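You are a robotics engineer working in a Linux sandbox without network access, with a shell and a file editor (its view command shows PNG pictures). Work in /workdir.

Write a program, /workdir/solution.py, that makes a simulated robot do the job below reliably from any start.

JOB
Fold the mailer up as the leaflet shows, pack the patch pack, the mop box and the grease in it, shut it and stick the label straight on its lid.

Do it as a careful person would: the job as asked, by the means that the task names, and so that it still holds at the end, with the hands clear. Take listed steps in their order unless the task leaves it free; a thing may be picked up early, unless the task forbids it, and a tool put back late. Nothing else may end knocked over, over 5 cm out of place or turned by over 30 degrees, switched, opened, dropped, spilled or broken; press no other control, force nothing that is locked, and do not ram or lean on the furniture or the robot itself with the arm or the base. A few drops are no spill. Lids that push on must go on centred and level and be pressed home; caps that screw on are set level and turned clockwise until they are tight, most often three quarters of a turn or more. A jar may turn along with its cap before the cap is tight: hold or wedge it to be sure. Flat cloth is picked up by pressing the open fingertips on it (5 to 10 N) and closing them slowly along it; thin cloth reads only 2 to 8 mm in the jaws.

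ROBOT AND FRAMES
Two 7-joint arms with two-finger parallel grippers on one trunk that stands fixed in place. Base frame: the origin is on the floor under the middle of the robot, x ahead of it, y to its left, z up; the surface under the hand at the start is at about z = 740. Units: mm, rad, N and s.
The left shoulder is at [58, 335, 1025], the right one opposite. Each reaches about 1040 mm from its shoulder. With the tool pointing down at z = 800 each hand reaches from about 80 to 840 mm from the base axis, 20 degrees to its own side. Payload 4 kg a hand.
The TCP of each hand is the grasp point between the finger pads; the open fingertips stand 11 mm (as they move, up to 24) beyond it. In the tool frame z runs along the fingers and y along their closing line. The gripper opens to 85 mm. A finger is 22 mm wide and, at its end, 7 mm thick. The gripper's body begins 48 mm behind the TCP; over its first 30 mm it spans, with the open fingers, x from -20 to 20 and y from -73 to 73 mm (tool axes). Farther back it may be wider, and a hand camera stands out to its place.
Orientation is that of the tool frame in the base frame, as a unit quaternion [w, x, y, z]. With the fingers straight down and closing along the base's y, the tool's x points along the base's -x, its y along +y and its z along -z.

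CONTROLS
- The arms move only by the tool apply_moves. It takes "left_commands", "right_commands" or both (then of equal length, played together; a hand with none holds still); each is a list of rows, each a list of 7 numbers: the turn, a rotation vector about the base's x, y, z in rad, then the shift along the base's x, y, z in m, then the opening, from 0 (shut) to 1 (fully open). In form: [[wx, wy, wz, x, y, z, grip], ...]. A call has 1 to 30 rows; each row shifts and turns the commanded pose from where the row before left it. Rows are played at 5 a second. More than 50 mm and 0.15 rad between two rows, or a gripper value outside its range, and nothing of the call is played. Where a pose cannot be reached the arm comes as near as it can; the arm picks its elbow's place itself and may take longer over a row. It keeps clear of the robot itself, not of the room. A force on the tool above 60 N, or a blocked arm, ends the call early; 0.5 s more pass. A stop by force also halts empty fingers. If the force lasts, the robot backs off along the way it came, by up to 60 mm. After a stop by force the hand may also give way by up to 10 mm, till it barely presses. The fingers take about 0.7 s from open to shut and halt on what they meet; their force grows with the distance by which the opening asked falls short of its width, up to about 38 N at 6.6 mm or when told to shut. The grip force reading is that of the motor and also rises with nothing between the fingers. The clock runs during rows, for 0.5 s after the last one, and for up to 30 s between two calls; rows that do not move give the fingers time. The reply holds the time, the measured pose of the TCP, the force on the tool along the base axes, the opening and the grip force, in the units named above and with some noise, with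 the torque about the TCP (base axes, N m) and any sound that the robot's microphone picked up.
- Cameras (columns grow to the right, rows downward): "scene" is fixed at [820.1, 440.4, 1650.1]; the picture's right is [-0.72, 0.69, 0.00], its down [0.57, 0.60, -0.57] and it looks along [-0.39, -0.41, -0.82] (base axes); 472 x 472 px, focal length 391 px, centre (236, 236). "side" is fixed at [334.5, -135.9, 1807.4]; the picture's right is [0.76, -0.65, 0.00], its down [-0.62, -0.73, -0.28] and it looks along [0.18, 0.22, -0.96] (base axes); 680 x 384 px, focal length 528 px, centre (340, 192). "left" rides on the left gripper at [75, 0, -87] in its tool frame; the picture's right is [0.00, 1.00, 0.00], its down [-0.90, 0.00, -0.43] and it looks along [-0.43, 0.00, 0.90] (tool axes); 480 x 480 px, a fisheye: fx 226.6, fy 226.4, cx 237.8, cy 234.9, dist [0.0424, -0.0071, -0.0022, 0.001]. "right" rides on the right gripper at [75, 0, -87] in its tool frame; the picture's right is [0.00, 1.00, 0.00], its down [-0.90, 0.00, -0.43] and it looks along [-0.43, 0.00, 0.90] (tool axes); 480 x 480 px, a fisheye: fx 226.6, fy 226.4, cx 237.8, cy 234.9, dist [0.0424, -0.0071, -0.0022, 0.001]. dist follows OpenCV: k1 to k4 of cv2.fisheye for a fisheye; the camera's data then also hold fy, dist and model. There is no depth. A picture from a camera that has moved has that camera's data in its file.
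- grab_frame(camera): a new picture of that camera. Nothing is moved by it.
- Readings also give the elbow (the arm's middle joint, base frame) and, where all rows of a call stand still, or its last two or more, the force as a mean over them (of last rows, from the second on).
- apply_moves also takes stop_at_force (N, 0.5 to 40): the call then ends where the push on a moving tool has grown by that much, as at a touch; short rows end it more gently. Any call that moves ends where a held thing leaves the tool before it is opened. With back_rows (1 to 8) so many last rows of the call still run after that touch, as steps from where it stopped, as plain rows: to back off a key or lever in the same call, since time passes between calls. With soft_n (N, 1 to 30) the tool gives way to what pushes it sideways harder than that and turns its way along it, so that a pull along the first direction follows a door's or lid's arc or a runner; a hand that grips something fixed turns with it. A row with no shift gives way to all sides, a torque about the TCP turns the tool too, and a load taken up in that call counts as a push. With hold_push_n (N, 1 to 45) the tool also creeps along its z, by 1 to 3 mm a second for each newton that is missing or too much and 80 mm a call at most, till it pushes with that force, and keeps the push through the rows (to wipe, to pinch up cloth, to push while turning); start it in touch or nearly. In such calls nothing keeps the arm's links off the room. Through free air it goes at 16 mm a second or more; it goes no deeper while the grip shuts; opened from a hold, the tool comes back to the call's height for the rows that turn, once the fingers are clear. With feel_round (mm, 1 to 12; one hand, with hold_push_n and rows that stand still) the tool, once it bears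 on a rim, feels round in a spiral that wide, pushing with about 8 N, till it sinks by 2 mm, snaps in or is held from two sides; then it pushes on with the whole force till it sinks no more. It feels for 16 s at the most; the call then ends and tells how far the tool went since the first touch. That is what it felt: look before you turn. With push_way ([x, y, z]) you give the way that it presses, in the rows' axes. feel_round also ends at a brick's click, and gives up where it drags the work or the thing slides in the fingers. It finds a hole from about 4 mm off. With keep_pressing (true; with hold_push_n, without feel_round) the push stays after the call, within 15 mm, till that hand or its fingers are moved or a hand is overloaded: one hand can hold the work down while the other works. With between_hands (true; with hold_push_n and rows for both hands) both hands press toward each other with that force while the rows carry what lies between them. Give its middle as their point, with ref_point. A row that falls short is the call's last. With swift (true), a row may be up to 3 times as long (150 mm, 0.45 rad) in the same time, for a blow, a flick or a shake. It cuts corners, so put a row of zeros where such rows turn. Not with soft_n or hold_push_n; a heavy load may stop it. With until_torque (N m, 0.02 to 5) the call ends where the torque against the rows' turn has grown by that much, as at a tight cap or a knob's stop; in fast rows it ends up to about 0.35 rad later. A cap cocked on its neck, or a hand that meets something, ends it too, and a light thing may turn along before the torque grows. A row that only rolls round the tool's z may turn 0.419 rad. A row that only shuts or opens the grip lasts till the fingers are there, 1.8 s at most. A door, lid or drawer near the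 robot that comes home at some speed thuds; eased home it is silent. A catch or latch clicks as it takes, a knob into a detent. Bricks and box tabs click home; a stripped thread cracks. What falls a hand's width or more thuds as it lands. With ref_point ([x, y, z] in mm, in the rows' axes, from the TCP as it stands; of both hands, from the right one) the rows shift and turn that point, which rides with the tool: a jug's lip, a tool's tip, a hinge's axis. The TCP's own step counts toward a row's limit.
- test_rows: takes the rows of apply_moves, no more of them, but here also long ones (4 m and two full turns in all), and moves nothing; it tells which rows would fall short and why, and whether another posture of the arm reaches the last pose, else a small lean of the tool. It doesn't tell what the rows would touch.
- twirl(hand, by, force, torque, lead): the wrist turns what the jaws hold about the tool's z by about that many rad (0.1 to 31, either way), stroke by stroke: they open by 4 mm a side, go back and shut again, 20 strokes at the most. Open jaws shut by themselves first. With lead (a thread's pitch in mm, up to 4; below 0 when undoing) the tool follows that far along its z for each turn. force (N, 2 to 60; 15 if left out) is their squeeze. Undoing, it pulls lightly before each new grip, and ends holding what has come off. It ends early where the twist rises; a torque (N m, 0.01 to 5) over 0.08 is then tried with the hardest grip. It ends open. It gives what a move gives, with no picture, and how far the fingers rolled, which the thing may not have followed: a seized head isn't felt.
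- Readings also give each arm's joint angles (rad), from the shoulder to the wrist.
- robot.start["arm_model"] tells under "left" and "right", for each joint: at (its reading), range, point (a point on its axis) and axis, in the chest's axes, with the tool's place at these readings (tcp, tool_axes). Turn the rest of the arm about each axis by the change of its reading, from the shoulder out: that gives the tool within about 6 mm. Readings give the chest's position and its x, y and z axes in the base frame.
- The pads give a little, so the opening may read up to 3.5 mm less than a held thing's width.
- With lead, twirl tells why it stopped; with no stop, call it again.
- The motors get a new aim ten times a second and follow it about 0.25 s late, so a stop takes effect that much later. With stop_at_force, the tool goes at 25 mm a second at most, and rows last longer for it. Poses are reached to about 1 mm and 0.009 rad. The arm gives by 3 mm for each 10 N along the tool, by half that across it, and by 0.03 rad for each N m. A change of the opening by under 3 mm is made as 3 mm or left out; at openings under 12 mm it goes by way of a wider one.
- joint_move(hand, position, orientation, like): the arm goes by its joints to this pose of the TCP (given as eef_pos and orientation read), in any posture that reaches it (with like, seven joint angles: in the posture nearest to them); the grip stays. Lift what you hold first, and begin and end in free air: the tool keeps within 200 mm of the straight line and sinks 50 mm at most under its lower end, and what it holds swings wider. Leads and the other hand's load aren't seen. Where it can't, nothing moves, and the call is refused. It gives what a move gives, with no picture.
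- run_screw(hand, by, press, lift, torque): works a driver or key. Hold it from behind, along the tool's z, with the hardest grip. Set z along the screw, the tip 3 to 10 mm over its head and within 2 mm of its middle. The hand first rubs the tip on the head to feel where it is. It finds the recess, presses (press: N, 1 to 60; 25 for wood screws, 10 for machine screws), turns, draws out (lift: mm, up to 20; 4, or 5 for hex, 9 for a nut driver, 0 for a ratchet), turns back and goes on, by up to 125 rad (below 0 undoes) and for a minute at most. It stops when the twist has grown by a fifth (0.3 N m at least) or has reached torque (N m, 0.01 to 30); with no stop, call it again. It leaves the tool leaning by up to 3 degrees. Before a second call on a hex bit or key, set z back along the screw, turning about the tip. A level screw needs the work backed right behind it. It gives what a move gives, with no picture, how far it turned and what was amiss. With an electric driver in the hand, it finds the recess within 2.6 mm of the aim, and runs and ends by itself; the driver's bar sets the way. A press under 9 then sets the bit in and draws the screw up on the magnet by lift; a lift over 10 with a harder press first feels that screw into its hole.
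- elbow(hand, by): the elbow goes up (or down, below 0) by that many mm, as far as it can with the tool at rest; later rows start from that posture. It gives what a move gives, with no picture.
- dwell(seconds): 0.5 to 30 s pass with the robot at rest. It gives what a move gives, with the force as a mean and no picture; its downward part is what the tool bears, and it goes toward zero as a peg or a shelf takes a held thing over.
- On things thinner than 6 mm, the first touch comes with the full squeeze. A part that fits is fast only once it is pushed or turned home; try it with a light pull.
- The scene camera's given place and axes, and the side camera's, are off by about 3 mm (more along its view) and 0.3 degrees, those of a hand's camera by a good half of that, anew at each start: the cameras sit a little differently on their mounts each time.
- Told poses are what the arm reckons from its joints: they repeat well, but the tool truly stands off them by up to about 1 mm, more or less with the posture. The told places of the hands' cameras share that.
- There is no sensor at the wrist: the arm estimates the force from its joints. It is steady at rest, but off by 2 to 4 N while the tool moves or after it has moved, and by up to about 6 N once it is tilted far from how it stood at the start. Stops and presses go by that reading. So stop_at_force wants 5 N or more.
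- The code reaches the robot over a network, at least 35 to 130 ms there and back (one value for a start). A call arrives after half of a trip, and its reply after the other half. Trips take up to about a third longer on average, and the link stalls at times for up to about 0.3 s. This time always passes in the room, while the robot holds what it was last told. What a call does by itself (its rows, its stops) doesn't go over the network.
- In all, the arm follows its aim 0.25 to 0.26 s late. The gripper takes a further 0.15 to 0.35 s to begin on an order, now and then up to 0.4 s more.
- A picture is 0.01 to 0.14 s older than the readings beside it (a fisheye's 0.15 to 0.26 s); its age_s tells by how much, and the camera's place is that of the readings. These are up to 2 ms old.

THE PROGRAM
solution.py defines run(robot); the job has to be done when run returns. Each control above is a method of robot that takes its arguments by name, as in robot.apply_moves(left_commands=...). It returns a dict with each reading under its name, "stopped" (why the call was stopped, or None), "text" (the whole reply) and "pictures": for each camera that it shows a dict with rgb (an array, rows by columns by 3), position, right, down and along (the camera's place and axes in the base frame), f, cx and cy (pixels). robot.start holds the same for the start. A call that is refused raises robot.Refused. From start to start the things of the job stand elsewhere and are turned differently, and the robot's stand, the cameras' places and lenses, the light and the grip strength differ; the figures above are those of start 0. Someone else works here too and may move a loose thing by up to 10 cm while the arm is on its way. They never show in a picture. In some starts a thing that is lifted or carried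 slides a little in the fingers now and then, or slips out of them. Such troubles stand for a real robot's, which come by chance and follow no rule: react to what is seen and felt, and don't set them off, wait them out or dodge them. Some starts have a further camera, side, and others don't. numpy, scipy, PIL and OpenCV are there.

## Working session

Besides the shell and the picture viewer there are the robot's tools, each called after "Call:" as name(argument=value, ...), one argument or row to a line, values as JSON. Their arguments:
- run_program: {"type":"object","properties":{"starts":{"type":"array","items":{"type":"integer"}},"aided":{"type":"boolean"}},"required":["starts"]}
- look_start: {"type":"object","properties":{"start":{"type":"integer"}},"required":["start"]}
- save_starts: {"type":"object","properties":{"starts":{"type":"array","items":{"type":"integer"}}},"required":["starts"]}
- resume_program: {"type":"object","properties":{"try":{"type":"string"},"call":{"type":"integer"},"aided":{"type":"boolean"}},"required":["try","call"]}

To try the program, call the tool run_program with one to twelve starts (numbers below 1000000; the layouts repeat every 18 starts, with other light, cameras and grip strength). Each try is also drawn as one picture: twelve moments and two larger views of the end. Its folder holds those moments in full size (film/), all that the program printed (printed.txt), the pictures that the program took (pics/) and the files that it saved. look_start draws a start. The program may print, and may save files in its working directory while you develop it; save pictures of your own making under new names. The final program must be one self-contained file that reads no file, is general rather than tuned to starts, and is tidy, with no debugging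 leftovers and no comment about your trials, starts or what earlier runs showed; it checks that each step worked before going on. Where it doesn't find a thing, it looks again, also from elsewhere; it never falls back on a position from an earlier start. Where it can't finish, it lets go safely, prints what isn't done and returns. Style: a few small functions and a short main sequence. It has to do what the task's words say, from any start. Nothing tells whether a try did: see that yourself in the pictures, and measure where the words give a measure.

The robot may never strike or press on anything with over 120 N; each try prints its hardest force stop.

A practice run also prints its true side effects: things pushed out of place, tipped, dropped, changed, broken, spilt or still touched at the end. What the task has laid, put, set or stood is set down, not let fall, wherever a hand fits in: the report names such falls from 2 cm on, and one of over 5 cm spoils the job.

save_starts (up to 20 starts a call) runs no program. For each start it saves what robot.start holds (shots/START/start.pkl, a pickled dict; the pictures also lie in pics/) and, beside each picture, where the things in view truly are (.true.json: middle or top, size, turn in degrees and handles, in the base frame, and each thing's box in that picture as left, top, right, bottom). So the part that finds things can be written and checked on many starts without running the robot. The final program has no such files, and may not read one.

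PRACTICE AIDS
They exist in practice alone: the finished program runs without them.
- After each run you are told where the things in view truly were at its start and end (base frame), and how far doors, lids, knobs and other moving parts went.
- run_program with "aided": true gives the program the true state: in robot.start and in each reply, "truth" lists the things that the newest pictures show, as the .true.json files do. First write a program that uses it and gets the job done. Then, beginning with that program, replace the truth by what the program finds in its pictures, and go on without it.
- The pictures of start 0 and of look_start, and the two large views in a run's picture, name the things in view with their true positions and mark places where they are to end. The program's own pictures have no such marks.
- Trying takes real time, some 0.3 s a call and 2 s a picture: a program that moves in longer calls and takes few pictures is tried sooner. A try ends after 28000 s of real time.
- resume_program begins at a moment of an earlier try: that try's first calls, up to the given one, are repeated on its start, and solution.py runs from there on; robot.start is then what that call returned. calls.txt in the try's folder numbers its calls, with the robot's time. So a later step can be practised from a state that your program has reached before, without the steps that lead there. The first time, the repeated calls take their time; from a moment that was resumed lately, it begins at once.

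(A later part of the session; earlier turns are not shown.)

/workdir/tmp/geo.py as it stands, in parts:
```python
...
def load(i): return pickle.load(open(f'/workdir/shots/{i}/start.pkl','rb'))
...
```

```bash
cd /workdir; ls; ls src tmp runs; cat src/a_motion.py; cat src/dev.py; cat mk.sh
```

```text
__pycache__
mk.sh
pics
runs
shots
solution.py
src
start0
tmp
runs:
002_start0
003_start0
004_start2
005_start2
006_start2
007_start2
008_start2
009_start2
010_start5
011_start5
012_start11
013_start2
014_start2
015_start2
016_start5
017_start9
018_start2
019_start2
020_start9
021_start9
022_start9

src:
a_motion.py
dev.py

tmp:
a.png
arm.py
b.png
e1.py
fake.py
g.py
geo.py
hand.py
hist.pkl
lib0.py
log.pkl
m_left0.png
m_left1.png
m_right0.png
m_right1.png
m_scene0.png
m_scene1.png
m_side0.png
m_side1.png
mont.py
o.py
o0.png
o1.png
v.py
import re
import numpy as np
import cv2
from scipy.spatial.transform import Rotation

HANDS = ("left", "right")
X, Y, Z = np.eye(3)


def unit(v):
    v = np.asarray(v, float)
    return v / np.linalg.norm(v)


def turn(axis, degrees):
    return Rotation.from_rotvec(unit(axis) * np.radians(degrees)).as_matrix()


def axes(fingers, camera):
    """Tool axes with the fingers along one direction and the camera toward another."""
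    z = unit(fingers)
    x = unit(np.asarray(camera, float) - z * np.dot(camera, z))
    return np.column_stack([x, np.cross(z, x), z])


def reach(gap):
    """How far the fingertips stand beyond the TCP at this opening."""
    return np.sqrt(57.5 ** 2 - (gap / 2 - 5.6) ** 2) - 33.2


class Pose:
    """A hand's place: the point between its fingertips, its axes and its opening."""

    def __init__(self, tip, R, gap=0.0):
        self.tip, self.R, self.gap = np.array(tip, float), np.array(R, float), float(gap)

    @property
    def tcp(self):
        return self.tip - self.R[:, 2] * reach(self.gap)

    def shifted(self, by, gap=None):
        return Pose(self.tip + by, self.R, self.gap if gap is None else gap)

    def toward(self, other, share):
        spin = Rotation.from_matrix(other.R @ self.R.T).as_rotvec()
        return Pose(self.tip + share * (other.tip - self.tip),
                    Rotation.from_rotvec(share * spin).as_matrix() @ self.R,
                    self.gap + share * (other.gap - self.gap))


def angle_between(a, b):
    return np.linalg.norm(Rotation.from_matrix(a @ b.T).as_rotvec())


class Arms:
    """Plays paths of poses and keeps track of what each hand was last told."""

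    def __init__(self, robot):
        self.robot, self.reading = robot, robot.start
        self.aim = {hand: self.measured(hand) for hand in HANDS}

    def measured(self, hand):
        w, x, y, z = self.reading[hand + "_orientation"]
        R = Rotation.from_quat([x, y, z, w]).as_matrix()
        gap = float(np.clip(self.reading[hand + "_opening"], 0, 85))
        return Pose(self.reading[hand + "_eef_pos"] + R[:, 2] * reach(gap), R, gap)

    def force(self, hand):
        return np.array(self.reading[hand + "_force"])

    def steps(self, paths, speed, spin):
        """Cuts the hands' paths, leg by leg together, into rows of one fifth of a second."""
        last = {hand: self.aim[hand] for hand in paths}
        rows = []
        for leg in range(max(map(len, paths.values()))):
            goal = {hand: path[min(leg, len(path) - 1)] for hand, path in paths.items()}
            count = max(max(np.linalg.norm(goal[h].tip - last[h].tip) / (speed / 5),
                            np.linalg.norm(goal[h].tcp - last[h].tcp) / 45,
                            angle_between(goal[h].R, last[h].R) / min(0.145, spin / 5),
                            abs(goal[h].gap - last[h].gap) / 22) for h in paths)
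            count = max(1, int(np.ceil(count - 1e-6)))
            rows += [{h: last[h].toward(goal[h], (i + 1) / count) for h in paths} for i in range(count)]
            last = goal
        return rows

    def play(self, rows, options):
        """Plays up to thirty rows in one call; returns why it ended early, or None."""
        commands = {}
        for hand in rows[0]:
            chain = [self.aim[hand]] + [row[hand] for row in rows]
            commands[hand + "_commands"] = [
                [*Rotation.from_matrix(b.R @ a.R.T).as_rotvec().tolist(),
                 *((b.tcp - a.tcp) / 1000).tolist(), float(np.clip(b.gap / 85, 0, 1))]
                for a, b in zip(chain, chain[1:])]
        self.reading = self.robot.apply_moves(**commands, **options)
        text = self.reading["text"]
        stopped = self.reading["stopped"] or (text[text.find("out of reach"):] if "out of reach" in text else None)
        for hand in rows[0]:
            self.aim[hand] = self.nearest([self.aim[hand]] + [row[hand] for row in rows], hand) if stopped else rows[-1][hand]
        if stopped and "row's line" not in text:
            for hand in HANDS:
                now = self.measured(hand)
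                self.aim[hand] = Pose(now.tip, now.R, self.aim[hand].gap)
        return stopped

    def move(self, paths, speed=200.0, spin=0.72, **options):
        """Moves along {hand: pose or list of poses}; returns why it stopped early, or None."""
        paths = {hand: [path] if isinstance(path, Pose) else list(path) for hand, path in paths.items()}
        rows = self.steps(paths, speed, spin)
        while rows:
            stopped = self.play(rows[:30], options)
            if stopped and "left the tool" in stopped:
                done = int(re.search(r"in row (\d+)", self.reading["text"]).group(1))
                rows = self.steps({hand: [row[hand] for row in rows[done - 1:]] for hand in paths}, 1.05 * speed, 1.05 * spin)
            elif stopped:
                return stopped
            else:
                rows = rows[30:]
        return None

    def nearest(self, chain, hand):
        """The pose on an interrupted path at which the hand came to rest."""
        now = self.measured(hand)
        fine = [a.toward(b, s) for a, b in zip(chain, chain[1:]) for s in np.linspace(0, 1, 41)]
        return min(fine, key=lambda p: np.linalg.norm(p.tcp - now.tcp) + 60 * angle_between(p.R, now.R))

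    def touch(self, hand, by, force=6.0):
        """Moves by at most this much until the hand meets something; tells whether it did."""
        return self.move({hand: self.aim[hand].shifted(by)}, speed=25, stop_at_force=force) is not None

    def press(self, hand, force, way=-Z):
        """Presses from where the hand is and keeps the push until the hand is moved."""
        self.play([{hand: self.aim[hand]}] * 8, dict(hold_push_n=force, push_way=list(way), keep_pressing=True))

    def release(self, hand, by=30 * Z):
        """Draws a pressing hand back and takes its place anew from the readings."""
        self.move({hand: self.aim[hand].shifted(by)})
        now = self.measured(hand)
        self.aim[hand] = Pose(now.tip, now.R, self.aim[hand].gap)

    def wait(self, seconds=0.5):
        self.reading = self.robot.dwell(seconds=seconds)

    def look(self, camera):
        return self.robot.grab_frame(camera=camera)["pictures"][camera]


class Frame:
    """The mailer's frame: u to its right, v toward its lid, w up from the table."""

    def __init__(self, x, y, z, yaw):
        self.origin, self.yaw = np.array([x, y, z], float), float(yaw)
        self.R = turn(Z, yaw)

    def point(self, p):
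        return self.origin + np.asarray(p, float) @ self.R.T

    def local(self, p):
        return (np.asarray(p, float) - self.origin) @ self.R

    def pose(self, tip, R, gap=0.0):
        return Pose(self.point(tip), self.R @ R, gap)

# ---- development aids
import pickle, os, re
np.set_printoptions(precision=1,suppress=True,linewidth=200)
SHORT={'mailer front wall':'F','mailer back wall':'B','mailer lid':'lid','mailer tuck flap':'tuck'}
for s,c in(('left','l'),('right','r')):
    for n,k in(('front ear','FE'),('back ear','BE'),('outer wall','O'),('wall top','T'),('inner wall','I'),('lid wing','W')): SHORT[f'mailer {s} {n}']=c+k
class Spy:
    def __init__(s,robot,n0=0): s._r=robot; s.n=n0; s.start=robot.start; s.Refused=robot.Refused; s.truth={}; s.note(robot.start); s.seen={}; s.log=[]
    def note(s,r):
        s.seen={t['name']:t for t in r.get('truth',[])}; s.truth.update(s.seen)
    def __getattr__(s,name):
        f=getattr(s._r,name)
        def call(**kw):
            r=f(**kw); s.n+=1; s.note(r)
            if 'left_eef_pos' in r: s.log.append((s.n,name,{k:v for k,v in r.items() if k not in('pictures','text')}))
            for line in r['text'].split('\n'):
                if not re.match(r'(time|left_|right_|chest |taken|(left|right) joints allow|stops so far)',line) and name!='test_rows': print(f'   [{s.n}] '+line.replace('the force on the tool changed by as much as was asked; the commanded pose now lies on the row\'s line, as far along as the tool got','touch')[:170])
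            return r
        return call
def state(A,tag,cam=None,M=None,hands=HANDS):
    S=A.robot
    if cam: 
        for c in cam.split(): S.grab_frame(camera=c)
    t=S.seen; m=t.get('mailer')
    s=f'[{S.n}] {tag}: '
    if m: s+=f"M{V(M.local(m['centre']) if M else m['centre'],0)} {m['yaw']-(M.yaw if M else 0):.0f} t{m['tilt']} | "
    s+=' '.join(f"{SHORT[n]}={t[n]['now']:.0f}" for n in SHORT if n in t and abs(t[n]['now'])>.5)
    for h in hands:
        p=A.measured(h); d=p.tip-A.aim[h].tip
        if M is not None: s+=f' |{h[0]} {V(M.local(p.tip),0)} d{V(d@M.R,0)} f{V(A.force(h)@M.R,0)}'
    print(s)
def true_frame(S):
    m=S.truth['mailer']; return Frame(m['centre'][0],m['centre'][1],740,m['yaw'])
def V(v,n=1): return '('+','.join(f'{x:.{n}f}' for x in v)+')'
def run(robot):
    S=Spy(robot)
    try: main(S)
    finally: pickle.dump(S.log,open('log.pkl','wb'))
#!/bin/bash
cd /workdir; cat src/a_*.py src/dev.py "$1" > solution.py; python3 -m py_compile solution.py
```

```bash
cd /workdir; cat tmp/e1.py; cat tmp/fake.py; cat tmp/geo.py; cat tmp/hand.py
```

```text
def lean(u,v,camera):
    "fingers down, the hand leaning by u and v degrees toward these axes"
    return axes(-np.array([np.tan(np.radians(u)),np.tan(np.radians(v)),1]),camera)
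def against(M,point,normal,R,gap=0):
    n=unit(normal); return M.pose(np.asarray(point)+n*(11*abs(R[:,0]@n)+(gap/2+7.3)*abs(R[:,1]@n)),R,gap)
def main(S):
    A=Arms(S); M=true_frame(S)
    D=axes(-Z,-Y); F=lean(30,0,-X)
    st=lambda t,c=None,h=HANDS: state(A,t,c,M,h)
    A.move({'right':[M.pose([200,60,200],axes(-Z,-X),70),M.pose([-10,108,100],F,70)],'left':[M.pose([-100,-135,200],D,20),M.pose([-40,-135,100],D,20)]})
    A.move({'right':against(M,[-10,108,6],Z,F,70),'left':M.pose([-40,-135,10],D,20)})
    A.press('right',20)
    st('start','left')
    def P(a,r):
        a=np.radians(a); return M.pose([-40,56.5-r*np.cos(a)-11,-1+r*np.sin(a)],D,20)
    A.move({'left':[P(0,178),P(0,160)]},speed=40); st('push')
    A.move({'left':[P(b,160) for b in range(5,56,5)]},speed=100); st('top')
    A.move({'left':[P(b,160) for b in (45,35,25)]+[P(22,200)]},speed=150); st('rel',h=['left'])
    RP=lean(0,-38,X)
    A.move({'left':[M.pose([-45,-160,50],axes(-Z,X)),M.pose([-45,-150,20],RP),M.pose([-45,-98,7],RP)]})
    A.release('right'); st('freed')
    A.move({'right':[against(M,[0,44,45],Z,F,14)]})
    A.move({'right':against(M,[0,44,6],Z,F,14)},speed=50); A.press('right',28); st('prop','left')
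    M=true_frame(S)
    def Q(a):
        r=45; R=lean(np.interp(a,[60,150],[0,-15]),np.interp(a,[60,150],[-38,-20]),X); a=np.radians(a)
        n=np.array([0,-np.sin(a),-np.cos(a)])
        return against(M,np.array([-45,-56.5-r*np.cos(a),1.4+r*np.sin(a)])+1.4*n,n,R)
    def to(a,b): A.move({'left':[Q(c) for c in np.linspace(a,b,abs(b-a)//8+2)]},speed=120)
    last=25
    for top,back,w in ((144,60,0),(144,65,10),(144,70,20),(144,70,30),(144,75,60)):
        to(last,top)
        while w>0: A.wait(min(w,30)); w-=30
        st(f'{top}',h=['left']); to(top,back); st('rel',h=[]); last=back
    A.wait(20); st('later',h=[])
    A.release('right'); M=true_frame(S)
    RO=lean(-45,0,X)
    A.move({'left':[M.pose([-45,-100,110],lean(0,-20,X)),M.pose([-190,50,110],lean(-20,0,X)),M.pose([-165,175,40],RO),M.pose([-165,175,14],RO)],
            'right':[against(M,[0,20,110],Z,F,14),against(M,[195,0,110],Z,F,75),against(M,[195,0,30],Z,F,75),against(M,[195,0,6],Z,F,75)]})
    A.press('right',25); st('hold','left')
    def B(a):
        a=np.radians(a); n=np.array([0,np.sin(a),-np.cos(a)])
        return against(M,np.array([-118,56.5+120*np.cos(a),1.4+120*np.sin(a)])+1.4*n,n,RO)
    def to(a,b): A.move({'left':[B(c) for c in np.linspace(a,b,abs(b-a)//8+2)]},speed=160)
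    A.move({'left':B(11)},speed=60); st('under')
    last=12
    for top,back,w in ((50,50,0),(90,90,0),(125,55,0),(138,65,0),(138,70,30)):
        to(last,top)
        while w>0: A.wait(min(w,30)); w-=30
        st(f'{top}','left',h=['left']); to(top,back); st('rel',h=[]); last=back
"dry run: a robot with arms but no physics"
import sys,json,glob; sys.path.insert(0,'/workdir/tmp')
from arm import *
RANGE=np.array(MODEL['left']['range'])
def track(h,q,tcp,R,prev):
    for s in (.25,.5,.75,1):
        p=prev[0]+s*(tcp-prev[0]); Rs=Rot.from_rotvec(s*Rot.from_matrix(R@prev[1].T).as_rotvec()).as_matrix()@prev[1]
        for _ in range(25):
            a,b,pts,ax=fk(h,q); e=np.r_[(p-a)/1000,.3*Rot.from_matrix(Rs@b.T).as_rotvec()]
            if np.abs(e).max()<1e-4: break
            J=np.vstack([np.cross(ax,a-pts).T/1000,.3*ax.T]); free=np.ones(7)
            for _ in range(3):
                Jf=J*free; dq=Jf.T@np.linalg.solve(Jf@Jf.T+1e-5*np.eye(6),e); dq*=min(1,.2/(np.abs(dq).max()+1e-9))
                bad=(q+dq<RANGE[:,0])|(q+dq>RANGE[:,1])
                if not bad.any(): break
                free[bad]=0
            q=np.clip(q+dq,RANGE[:,0],RANGE[:,1])
    return q,np.abs(e).max()*1000
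def boxdist(hl,hr):
    P=[]
    for tcp,R,gap in (hl,hr):
        g=np.array([[i,j,k] for i in(-1,0,1) for j in(-1,0,1) for k in(-1,0,1)])
        P.append([(tcp+R@c,R@r,hf,tcp+(c+(g*hf)@r.T)@R.T) for n,(c,r,hf) in hand_boxes(gap).items() if n!='wrist'])
    best=1e9
    for a,b in ((0,1),(1,0)):
        pts=np.vstack([x[3] for x in P[a]])
        for c,r,hf,_ in P[b]: best=min(best,np.linalg.norm(np.maximum(np.abs((pts-c)@r)-hf,0),axis=1).min())
    return best
class Fake:
    class Refused(Exception): pass
    def __init__(s,start,mailer=None,quiet=False):
        d=pickle.load(open(f'/workdir/shots/{start}/start.pkl','rb')); s.n=0; s.quiet=quiet
        s.q={h:np.array(d[h+'_joint angles']) for h in HANDS}; s.gap={h:85. for h in HANDS}
        s.cmd={h:fk(h,s.q[h])[:2] for h in HANDS}; T={}
        for f in glob.glob(f'/workdir/shots/{start}/pics/*.true.json'):
            for t in json.load(open(f))['things']: T[t['name']]=t
        if mailer: T['mailer'].update(centre=[*mailer[:2],741],yaw=mailer[2])
        s.T=list(T.values()); s.start=dict(d,**s.read()); s.pics=d['pictures']; s.hist=[]
    def read(s,text=''):
        r={'stopped':None,'text':'time'+text,'truth':s.T,'time':0}
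        for h in HANDS:
            p,R,pts,_=fk(h,s.q[h]); x,y,z,w=Rot.from_matrix(R).as_quat()
            r.update({h+'_eef_pos':p,h+'_orientation':[w,x,y,z],h+'_opening':s.gap[h],h+'_force':[0,0,0],h+'_joint angles':s.q[h].copy(),h+'_elbow':pts[3],h+'_grasp_force':0})
        return r
    def apply_moves(s,**kw):
        s.n+=1; rows={h:kw[h+'_commands'] for h in HANDS if h+'_commands' in kw}; W={}
        def worst(k,v):
            if k not in W or v<W[k]: W[k]=v
        for i in range(len(next(iter(rows.values())))):
            for h,r in rows.items():
                r=r[i]; p,R=s.cmd[h]; assert np.linalg.norm(r[:3])<=.1501 and np.linalg.norm(r[3:6])<=.0501
                s.cmd[h]=(p+1000*np.array(r[3:6]),Rot.from_rotvec(r[:3]).as_matrix()@R); s.gap[h]=85*r[6]
                old=s.q[h]; s.q[h],err=track(h,old,*s.cmd[h],(p,R)); q=s.q[h]; pts=fk(h,q)[2]
                worst(h[0]+'SHORT',-err); m=np.minimum(q-RANGE[:,0],RANGE[:,1]-q); worst(h[0]+'lim',(round(m.min(),2),int(m.argmin())+1)); worst(h[0]+'jump',-np.abs(q-old).max())
                worst(h[0]+'j6',abs(q[5])); worst(h[0]+'Ez',pts[3][2])
                if h=='right': worst('wall',min(pts[3][1],pts[5][1]))
                worst(h[0]+'low',min((s.cmd[h][0]+corners(b)@s.cmd[h][1].T)[:,2].min() for n,b in hand_boxes(s.gap[h]).items() if n[:3] not in('pad','hee'))-740)
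            worst('arms',armdist(s.q['left'],s.q['right'])[0])
            if W['arms']<260: worst('hands',boxdist(*[(*s.cmd[h],s.gap[h]) for h in HANDS]))
            s.hist.append((s.n,{h:(*s.cmd[h],s.gap[h]) for h in HANDS}))
        out=[]
        for k,v in W.items():
            bad={'SHORT':lambda:v<-1,'lim':lambda:v[0]<.15,'jump':lambda:v<-.45,'j6':lambda:v<.15,'Ez':lambda:v<1000,'low':lambda:v<6}.get(k[1:]) or {'wall':lambda:v<-400,'arms':lambda:v<150,'hands':lambda:v<25}[k]
            if bad(): out.append(f'{k}={v if k[1:]=="lim" else round(float(v),2)}')
        if out or not s.quiet: print(f'  <{s.n}>',' | '.join(f"{h[0]} {np.round(s.q[h],1)} sw{swivel(h,fk(h,s.q[h])[2]):.0f}" for h in rows),*out)
        return s.read()
    def joint_move(s,hand,position,orientation,like):
        s.n+=1; w,x,y,z=orientation; R=Rot.from_quat([x,y,z,w]).as_matrix(); p=np.array(position,float)
        s.q[hand],err=track(hand,np.array(like,float),p,R,fk(hand,like)[:2]); s.cmd[hand]=(p,R); return s.read()
    def dwell(s,seconds): s.n+=1; return s.read()
    def grab_frame(s,camera): s.n+=1; return {'pictures':s.pics,'truth':s.T,'text':'time'}
if __name__=='__main__':
    import os; src=open('/workdir/solution.py').read(); os.chdir('/workdir/tmp'); G={}; exec(src,G)
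    G['state']=lambda *a,**k:print('--',a[1]) if '-q' not in sys.argv else None
    a=[x for x in sys.argv[1:] if x!='-q']
    F=Fake(int(a[0]),[float(x) for x in a[1:4]] or None,'-q' in sys.argv); G['run'](F); pickle.dump(F.hist,open('hist.pkl','wb'))
import numpy as np, cv2, pickle, json
def project(pic,P):
    P=np.asarray(P,float); d=P-np.asarray(pic['position'])
    x=d@np.asarray(pic['right']); y=d@np.asarray(pic['down']); z=d@np.asarray(pic['along'])
    if 'dist' in pic:
        r=np.hypot(x,y)+1e-9; th=np.arctan2(r,z); k=pic['dist']
        td=th*(1+k[0]*th**2+k[1]*th**4+k[2]*th**6+k[3]*th**8)
        return np.stack([pic['cx']+pic['f']*td*x/r,pic['cy']+pic['fy']*td*y/r],-1)
    return np.stack([pic['cx']+pic['f']*x/z,pic['cy']+pic['f']*y/z],-1)
def ortho(pic,x0,x1,y0,y1,z,s=1.0):
    xs=np.arange(x1,x0,-1/s); ys=np.arange(y1,y0,-1/s)
    X,Y=np.meshgrid(xs,ys,indexing='ij')
    uv=project(pic,np.stack([X,Y,np.full_like(X,z)],-1)).astype(np.float32)
    return cv2.remap(pic['rgb'],uv[...,0],uv[...,1],cv2.INTER_CUBIC)
def load(i): return pickle.load(open(f'/workdir/shots/{i}/start.pkl','rb'))
def loadpic(path):
    d=json.load(open(path[:-4]+'.json')); d['rgb']=cv2.imread(path)[...,::-1].copy(); return d
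def ray(pic,uv):
    uv=np.asarray(uv,float)
    x=(uv[...,0]-pic['cx'])/pic['f']; y=(uv[...,1]-pic['cy'])/pic.get('fy',pic['f'])
    if 'dist' in pic:
        td=np.hypot(x,y)+1e-9; th=td.copy(); k=pic['dist']
        for _ in range(10): th=td/(1+k[0]*th**2+k[1]*th**4+k[2]*th**6+k[3]*th**8)
        d=np.stack([np.sin(th)*x/td,np.sin(th)*y/td,np.cos(th)],-1)
    else: d=np.stack([x,y,np.ones_like(x)],-1)
    d=d@np.array([pic['right'],pic['down'],pic['along']]); return d/np.linalg.norm(d,axis=-1,keepdims=True)
def tri(obs):
    A=np.zeros((3,3)); b=np.zeros(3)
    for pic,uv in obs:
        d=ray(pic,uv); M=np.eye(3)-np.outer(d,d); A+=M; b+=M@np.array(pic['position'])
    return np.linalg.solve(A,b)
def plane(pic,o,u,v,nu,nv,s):
    U,V=np.meshgrid(np.arange(0,nu,1/s),np.arange(0,nv,1/s))
    uv=project(pic,np.asarray(o)+U[...,None]*np.asarray(u)+V[...,None]*np.asarray(v)).astype(np.float32)
    return cv2.remap(pic['rgb'],uv[...,0],uv[...,1],cv2.INTER_CUBIC)
import numpy as np
def bar(p,q,r,hx):
    "box around a link in the tool's y-z plane"
    p,q=np.array(p,float),np.array(q,float); d=q-p; L=np.linalg.norm(d); d/=L
    R=np.array([[1,0,0],[0,d[1],d[0]],[0,-d[0],d[1]]])
    return np.array([0,*(p+q)/2]),R,np.array([hx,r,L/2+r*.8])
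def box(lo,hi): lo,hi=np.array(lo,float),np.array(hi,float); return (lo+hi)/2,np.eye(3),(hi-lo)/2
def hand_boxes(gap):
    "name -> (centre, R, half) in the TCP frame"
    B={}; z0=-138.4
    s=(gap/2-5.6)/57.5; a=np.arcsin(s); da=np.radians(40.06)-a
    J=np.array([13.2+57.5*s,60.9+57.5*np.cos(a)+z0]); K=J+[18,-6.5]
    Dv=np.array([30.6,54.9+z0]); C=Dv+[31.5*np.cos(da)+4.1*np.sin(da),31.5*np.sin(da)-4.1*np.cos(da)]
    tip=J[1]+44.5
    for n,m in(('+',1),('-',-1)):
        f=lambda p:(m*p[0],p[1])
        y0,y1=sorted((m*gap/2,m*(gap/2+7.3)))
        B['pad'+n]=box([-11,y0,tip-37.5],[11,y1,tip])
        y0,y1=sorted((m*gap/2,m*(gap/2+12.5))); B['heel'+n]=box([-9,y0,tip-42],[9,y1,tip-7])
        B['follower'+n]=bar(f(J),f(K),6,13.5)
        B['spring'+n]=bar(f((13.2,60.9+z0)),f(J),5.5,19.5)
        B['coupler'+n]=bar(f(C),f(K),5.5,13.5)
        B['driver'+n]=bar(f(Dv),f(C),7,12)
    B['palm']=box([-20,-42,-100],[20,42,-66])
    B['body']=box([-37,-38,-150],[37,38,-88])
    B['wrist']=box([-39,-39,-360],[39,39,-150])
    B['camera']=box([62,-16,-120],[102,16,-82])
    B['bracket']=box([35,-6,-128],[75,6,-102])
    B['block']=box([-53,-20,-122],[-35,20,-85])
    B['vision']=box([40,-46,-165],[88,46,-138])
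    return B
CORN=np.array([[i,j,k] for i in(-1,1) for j in(-1,1) for k in(-1,1)])
EDGES=[(a,b) for a in range(8) for b in range(a) if bin(a^b).count('1')==1]
def corners(b): return b[0]+(CORN*b[2])@b[1].T
```

View /workdir/start0/pics/000_scene.png

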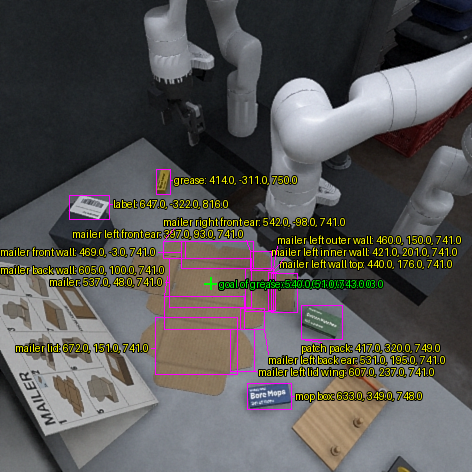

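View /workdir/tmp/o0.png

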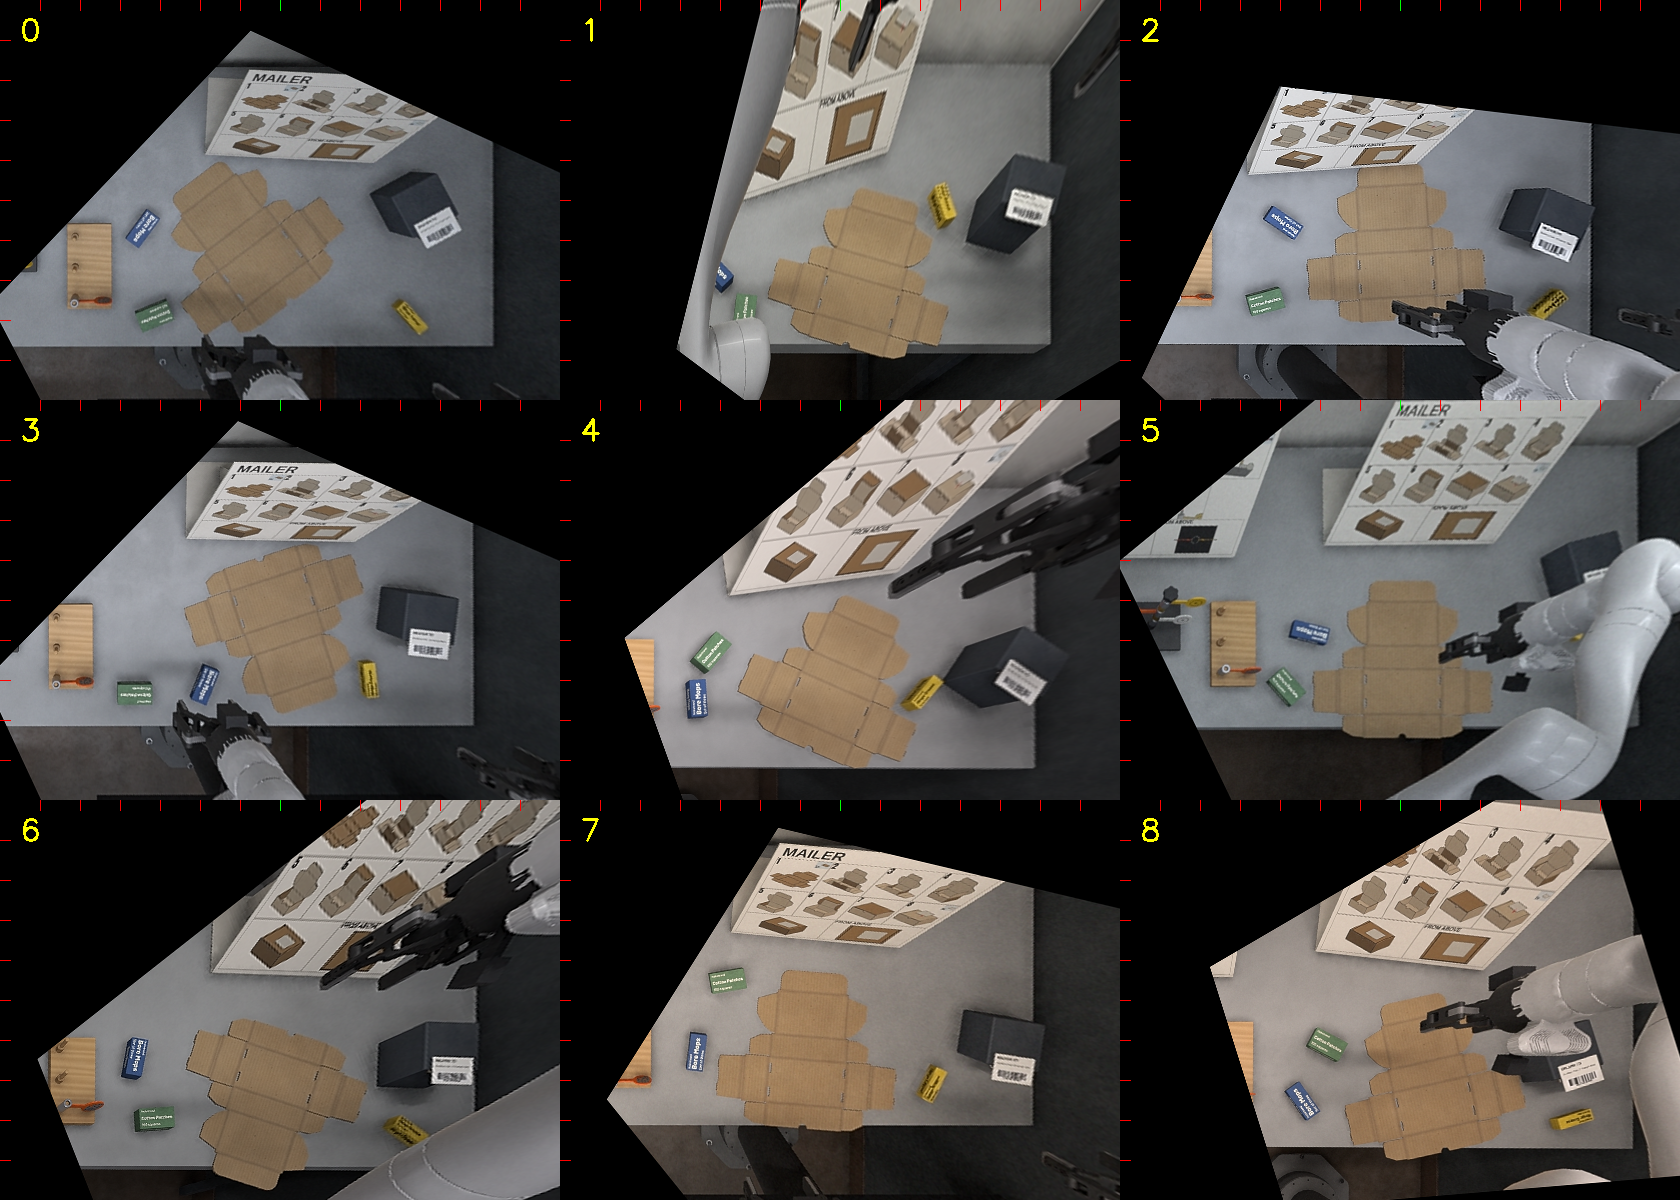

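View /workdir/tmp/o1.png

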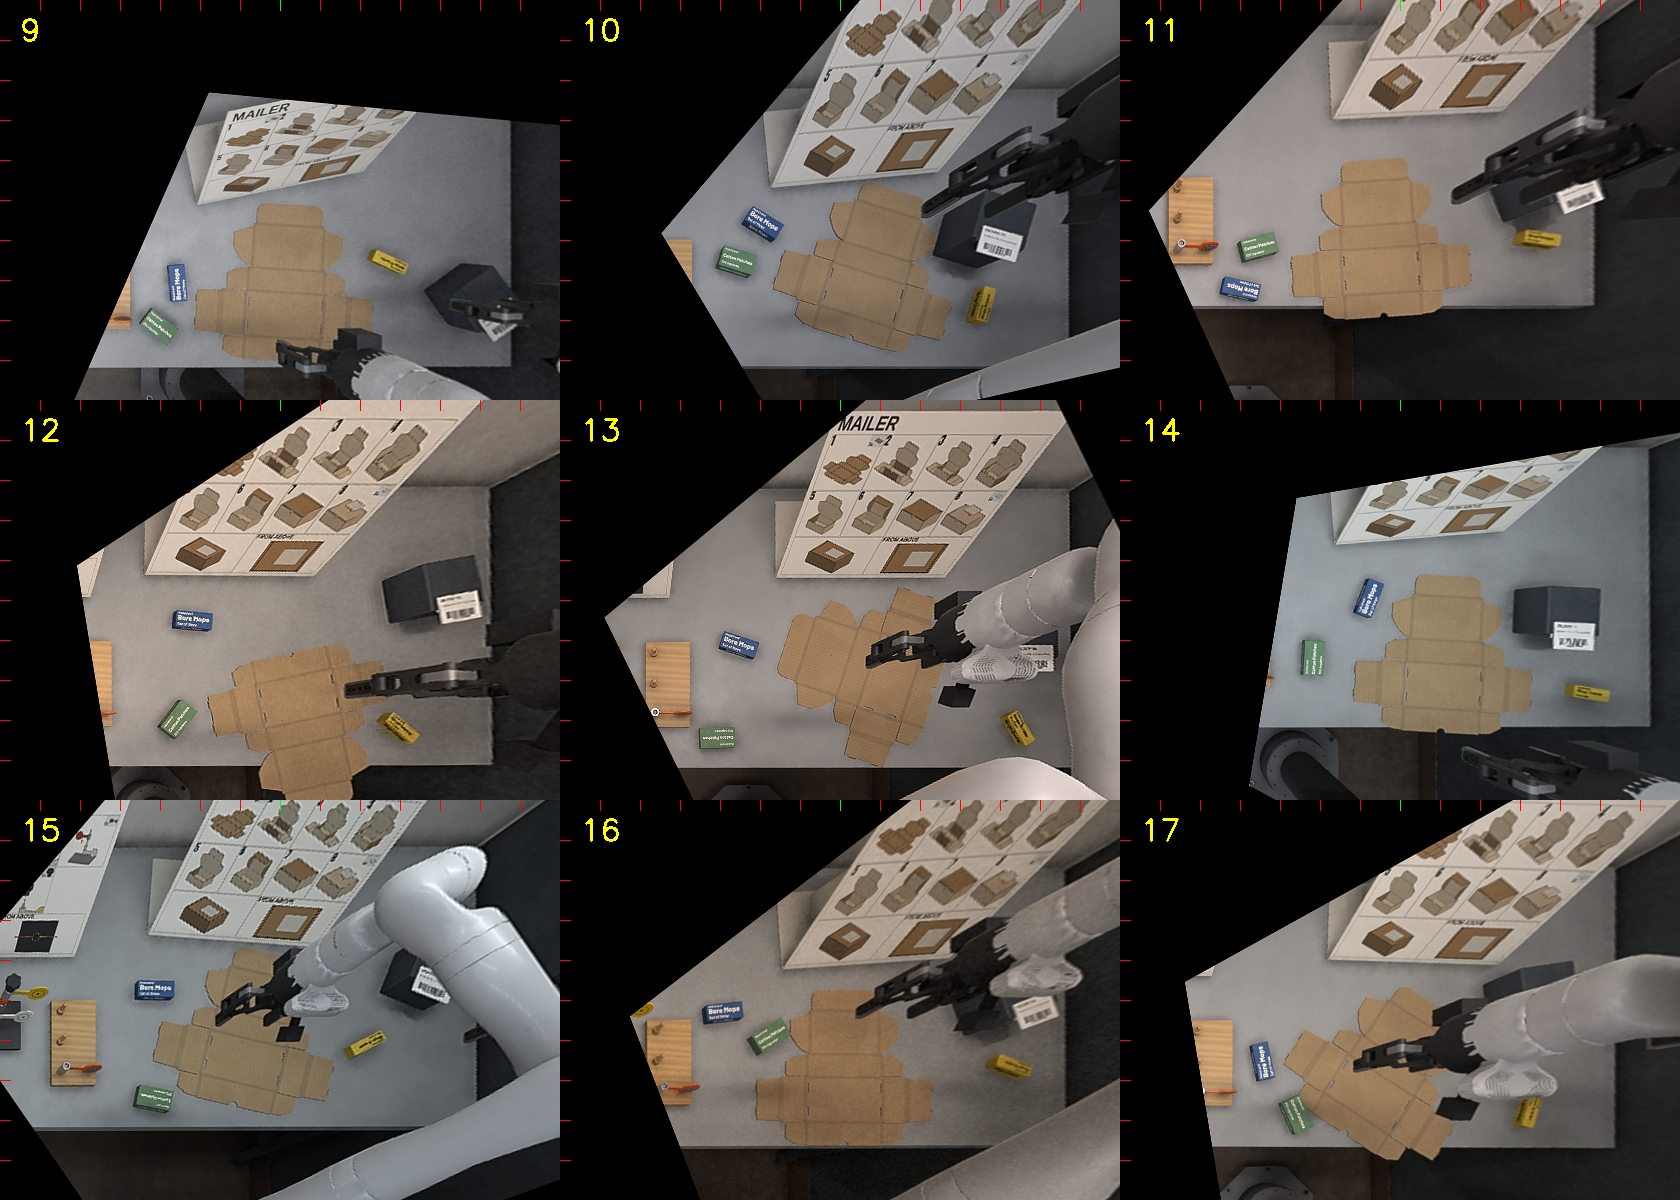

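```bash
cd /workdir; python3 - <<'E'
import json,glob
for f in sorted(glob.glob('shots/7/pics/*.true.json')):
    print(f)
    for t in json.load(open(f))['things']: print('  ',{k:v for k,v in t.items() if k!='box'})
    break
E
ls shots/7/pics; ls runs/022_start9
```

```text
shots/7/pics/000_left.true.json
   {'name': 'mailer', 'centre': [494.0, 89.0, 741.0], 'size': [196.0, 113.0, 3.0], 'yaw': -95.0, 'tilt': 0, 'foot_top_z': [740.0, 743.0]}
   {'name': 'patch pack', 'centre': [748.0, 287.0, 749.0], 'size': [85.0, 50.0, 18.0], 'yaw': -80.0, 'tilt': 0, 'foot_top_z': [740.0, 758.0]}
   {'name': 'mailer inside', 'top': [498.0, 88.0, 743.0], 'size': [152.0, 86.0], 'yaw': -95.0}
   {'name': 'mop box', 'centre': [573.0, 363.0, 748.0], 'size': [90.0, 40.0, 17.0], 'yaw': -7.0, 'tilt': 0, 'foot_top_z': [740.0, 757.0]}
   {'name': 'grease', 'centre': [495.0, -216.0, 750.0], 'size': [85.0, 28.0, 20.0], 'yaw': -25.0, 'tilt': 0, 'foot_top_z': [740.0, 760.0]}
   {'name': 'label', 'centre': [557.0, -344.0, 816.0], 'size': [90.0, 60.0, 0.0], 'yaw': -99.0, 'tilt': 0, 'foot_top_z': [815.0, 816.0]}
   {'name': 'mailer left inner wall', 'centre': [509.0, 280.0, 741.0], 'handles': [[511.0, 300.0, 741.0]], 'moves': 'turns', 'axis': [1.0, -0.08, 0.0], 'pivot': [507.0, 251.0, 741.0], 'now': 0.0, 'shut_open': [90.0, 0.0]}
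   {'name': 'mailer left wall top', 'centre': [507.0, 248.0, 741.0], 'moves': 'turns', 'axis': [1.0, -0.08, 0.0], 'pivot': [506.0, 245.0, 741.0], 'now': 0.0, 'shut_open': [90.0, 0.0]}
   {'name': 'mailer left outer wall', 'centre': [504.0, 216.0, 741.0], 'moves': 'turns', 'axis': [1.0, -0.08, 0.0], 'pivot': [502.0, 187.0, 741.0], 'now': -0.0, 'shut_open': [90.0, 0.0]}
   {'name': 'mailer left front ear', 'centre': [420.0, 215.0, 741.0], 'handles': [[425.0, 234.0, 741.0]], 'moves': 'turns', 'axis': [1.0, -0.08, 0.0], 'pivot': [416.0, 190.0, 741.0], 'now': -0.0, 'shut_open': [90.0, 0.0]}
   {'name': 'mailer right inner wall', 'centre': [478.0, -102.0, 741.0], 'handles': [[477.0, -123.0, 741.0]], 'moves': 'turns', 'axis': [-1.0, 0.08, 0.0], 'pivot': [481.0, -74.0, 741.0], 'now': 0.0, 'shut_open': [90.0, 0.0]}
   {'name': 'label feeder', 'centre': [610.0, -353.0, 777.0], 'size': [120.0, 118.0, 75.0], 'yaw': -99.0, 'tilt': 0, 'foot_top_z': [740.0, 815.0]}
   {'name': 'mailer right wall top', 'centre': [481.0, -71.0, 741.0], 'moves': 'turns', 'axis': [-1.0, 0.08, 0.0], 'pivot': [481.0, -67.0, 741.0], 'now': 0.0, 'shut_open': [90.0, 0.0]}
   {'name': 'mailer left back ear', 'centre': [587.0, 201.0, 741.0], 'handles': [[585.0, 221.0, 741.0]], 'moves': 'turns', 'axis': [1.0, -0.08, 0.0], 'pivot': [587.0, 176.0, 741.0], 'now': 0.0, 'shut_open': [90.0, 0.0]}
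   {'name': 'mailer right outer wall', 'centre': [484.0, -38.0, 741.0], 'moves': 'turns', 'axis': [-1.0, 0.08, 0.0], 'pivot': [486.0, -9.0, 741.0], 'now': -0.0, 'shut_open': [90.0, 0.0]}
   {'name': 'mailer right back ear', 'centre': [568.0, -37.0, 741.0], 'handles': [[563.0, -57.0, 741.0]], 'moves': 'turns', 'axis': [-1.0, 0.08, 0.0], 'pivot': [572.0, -13.0, 741.0], 'now': 0.0, 'shut_open': [90.0, 0.0]}
000_left.json
000_left.png
000_left.true.json
000_right.json
000_right.png
000_right.true.json
000_scene.json
000_scene.png
000_scene.true.json
000_side.json
000_side.png
000_side.true.json
calls.txt
film
film.png
log.pkl
pics
printed.txt
solution.py
```

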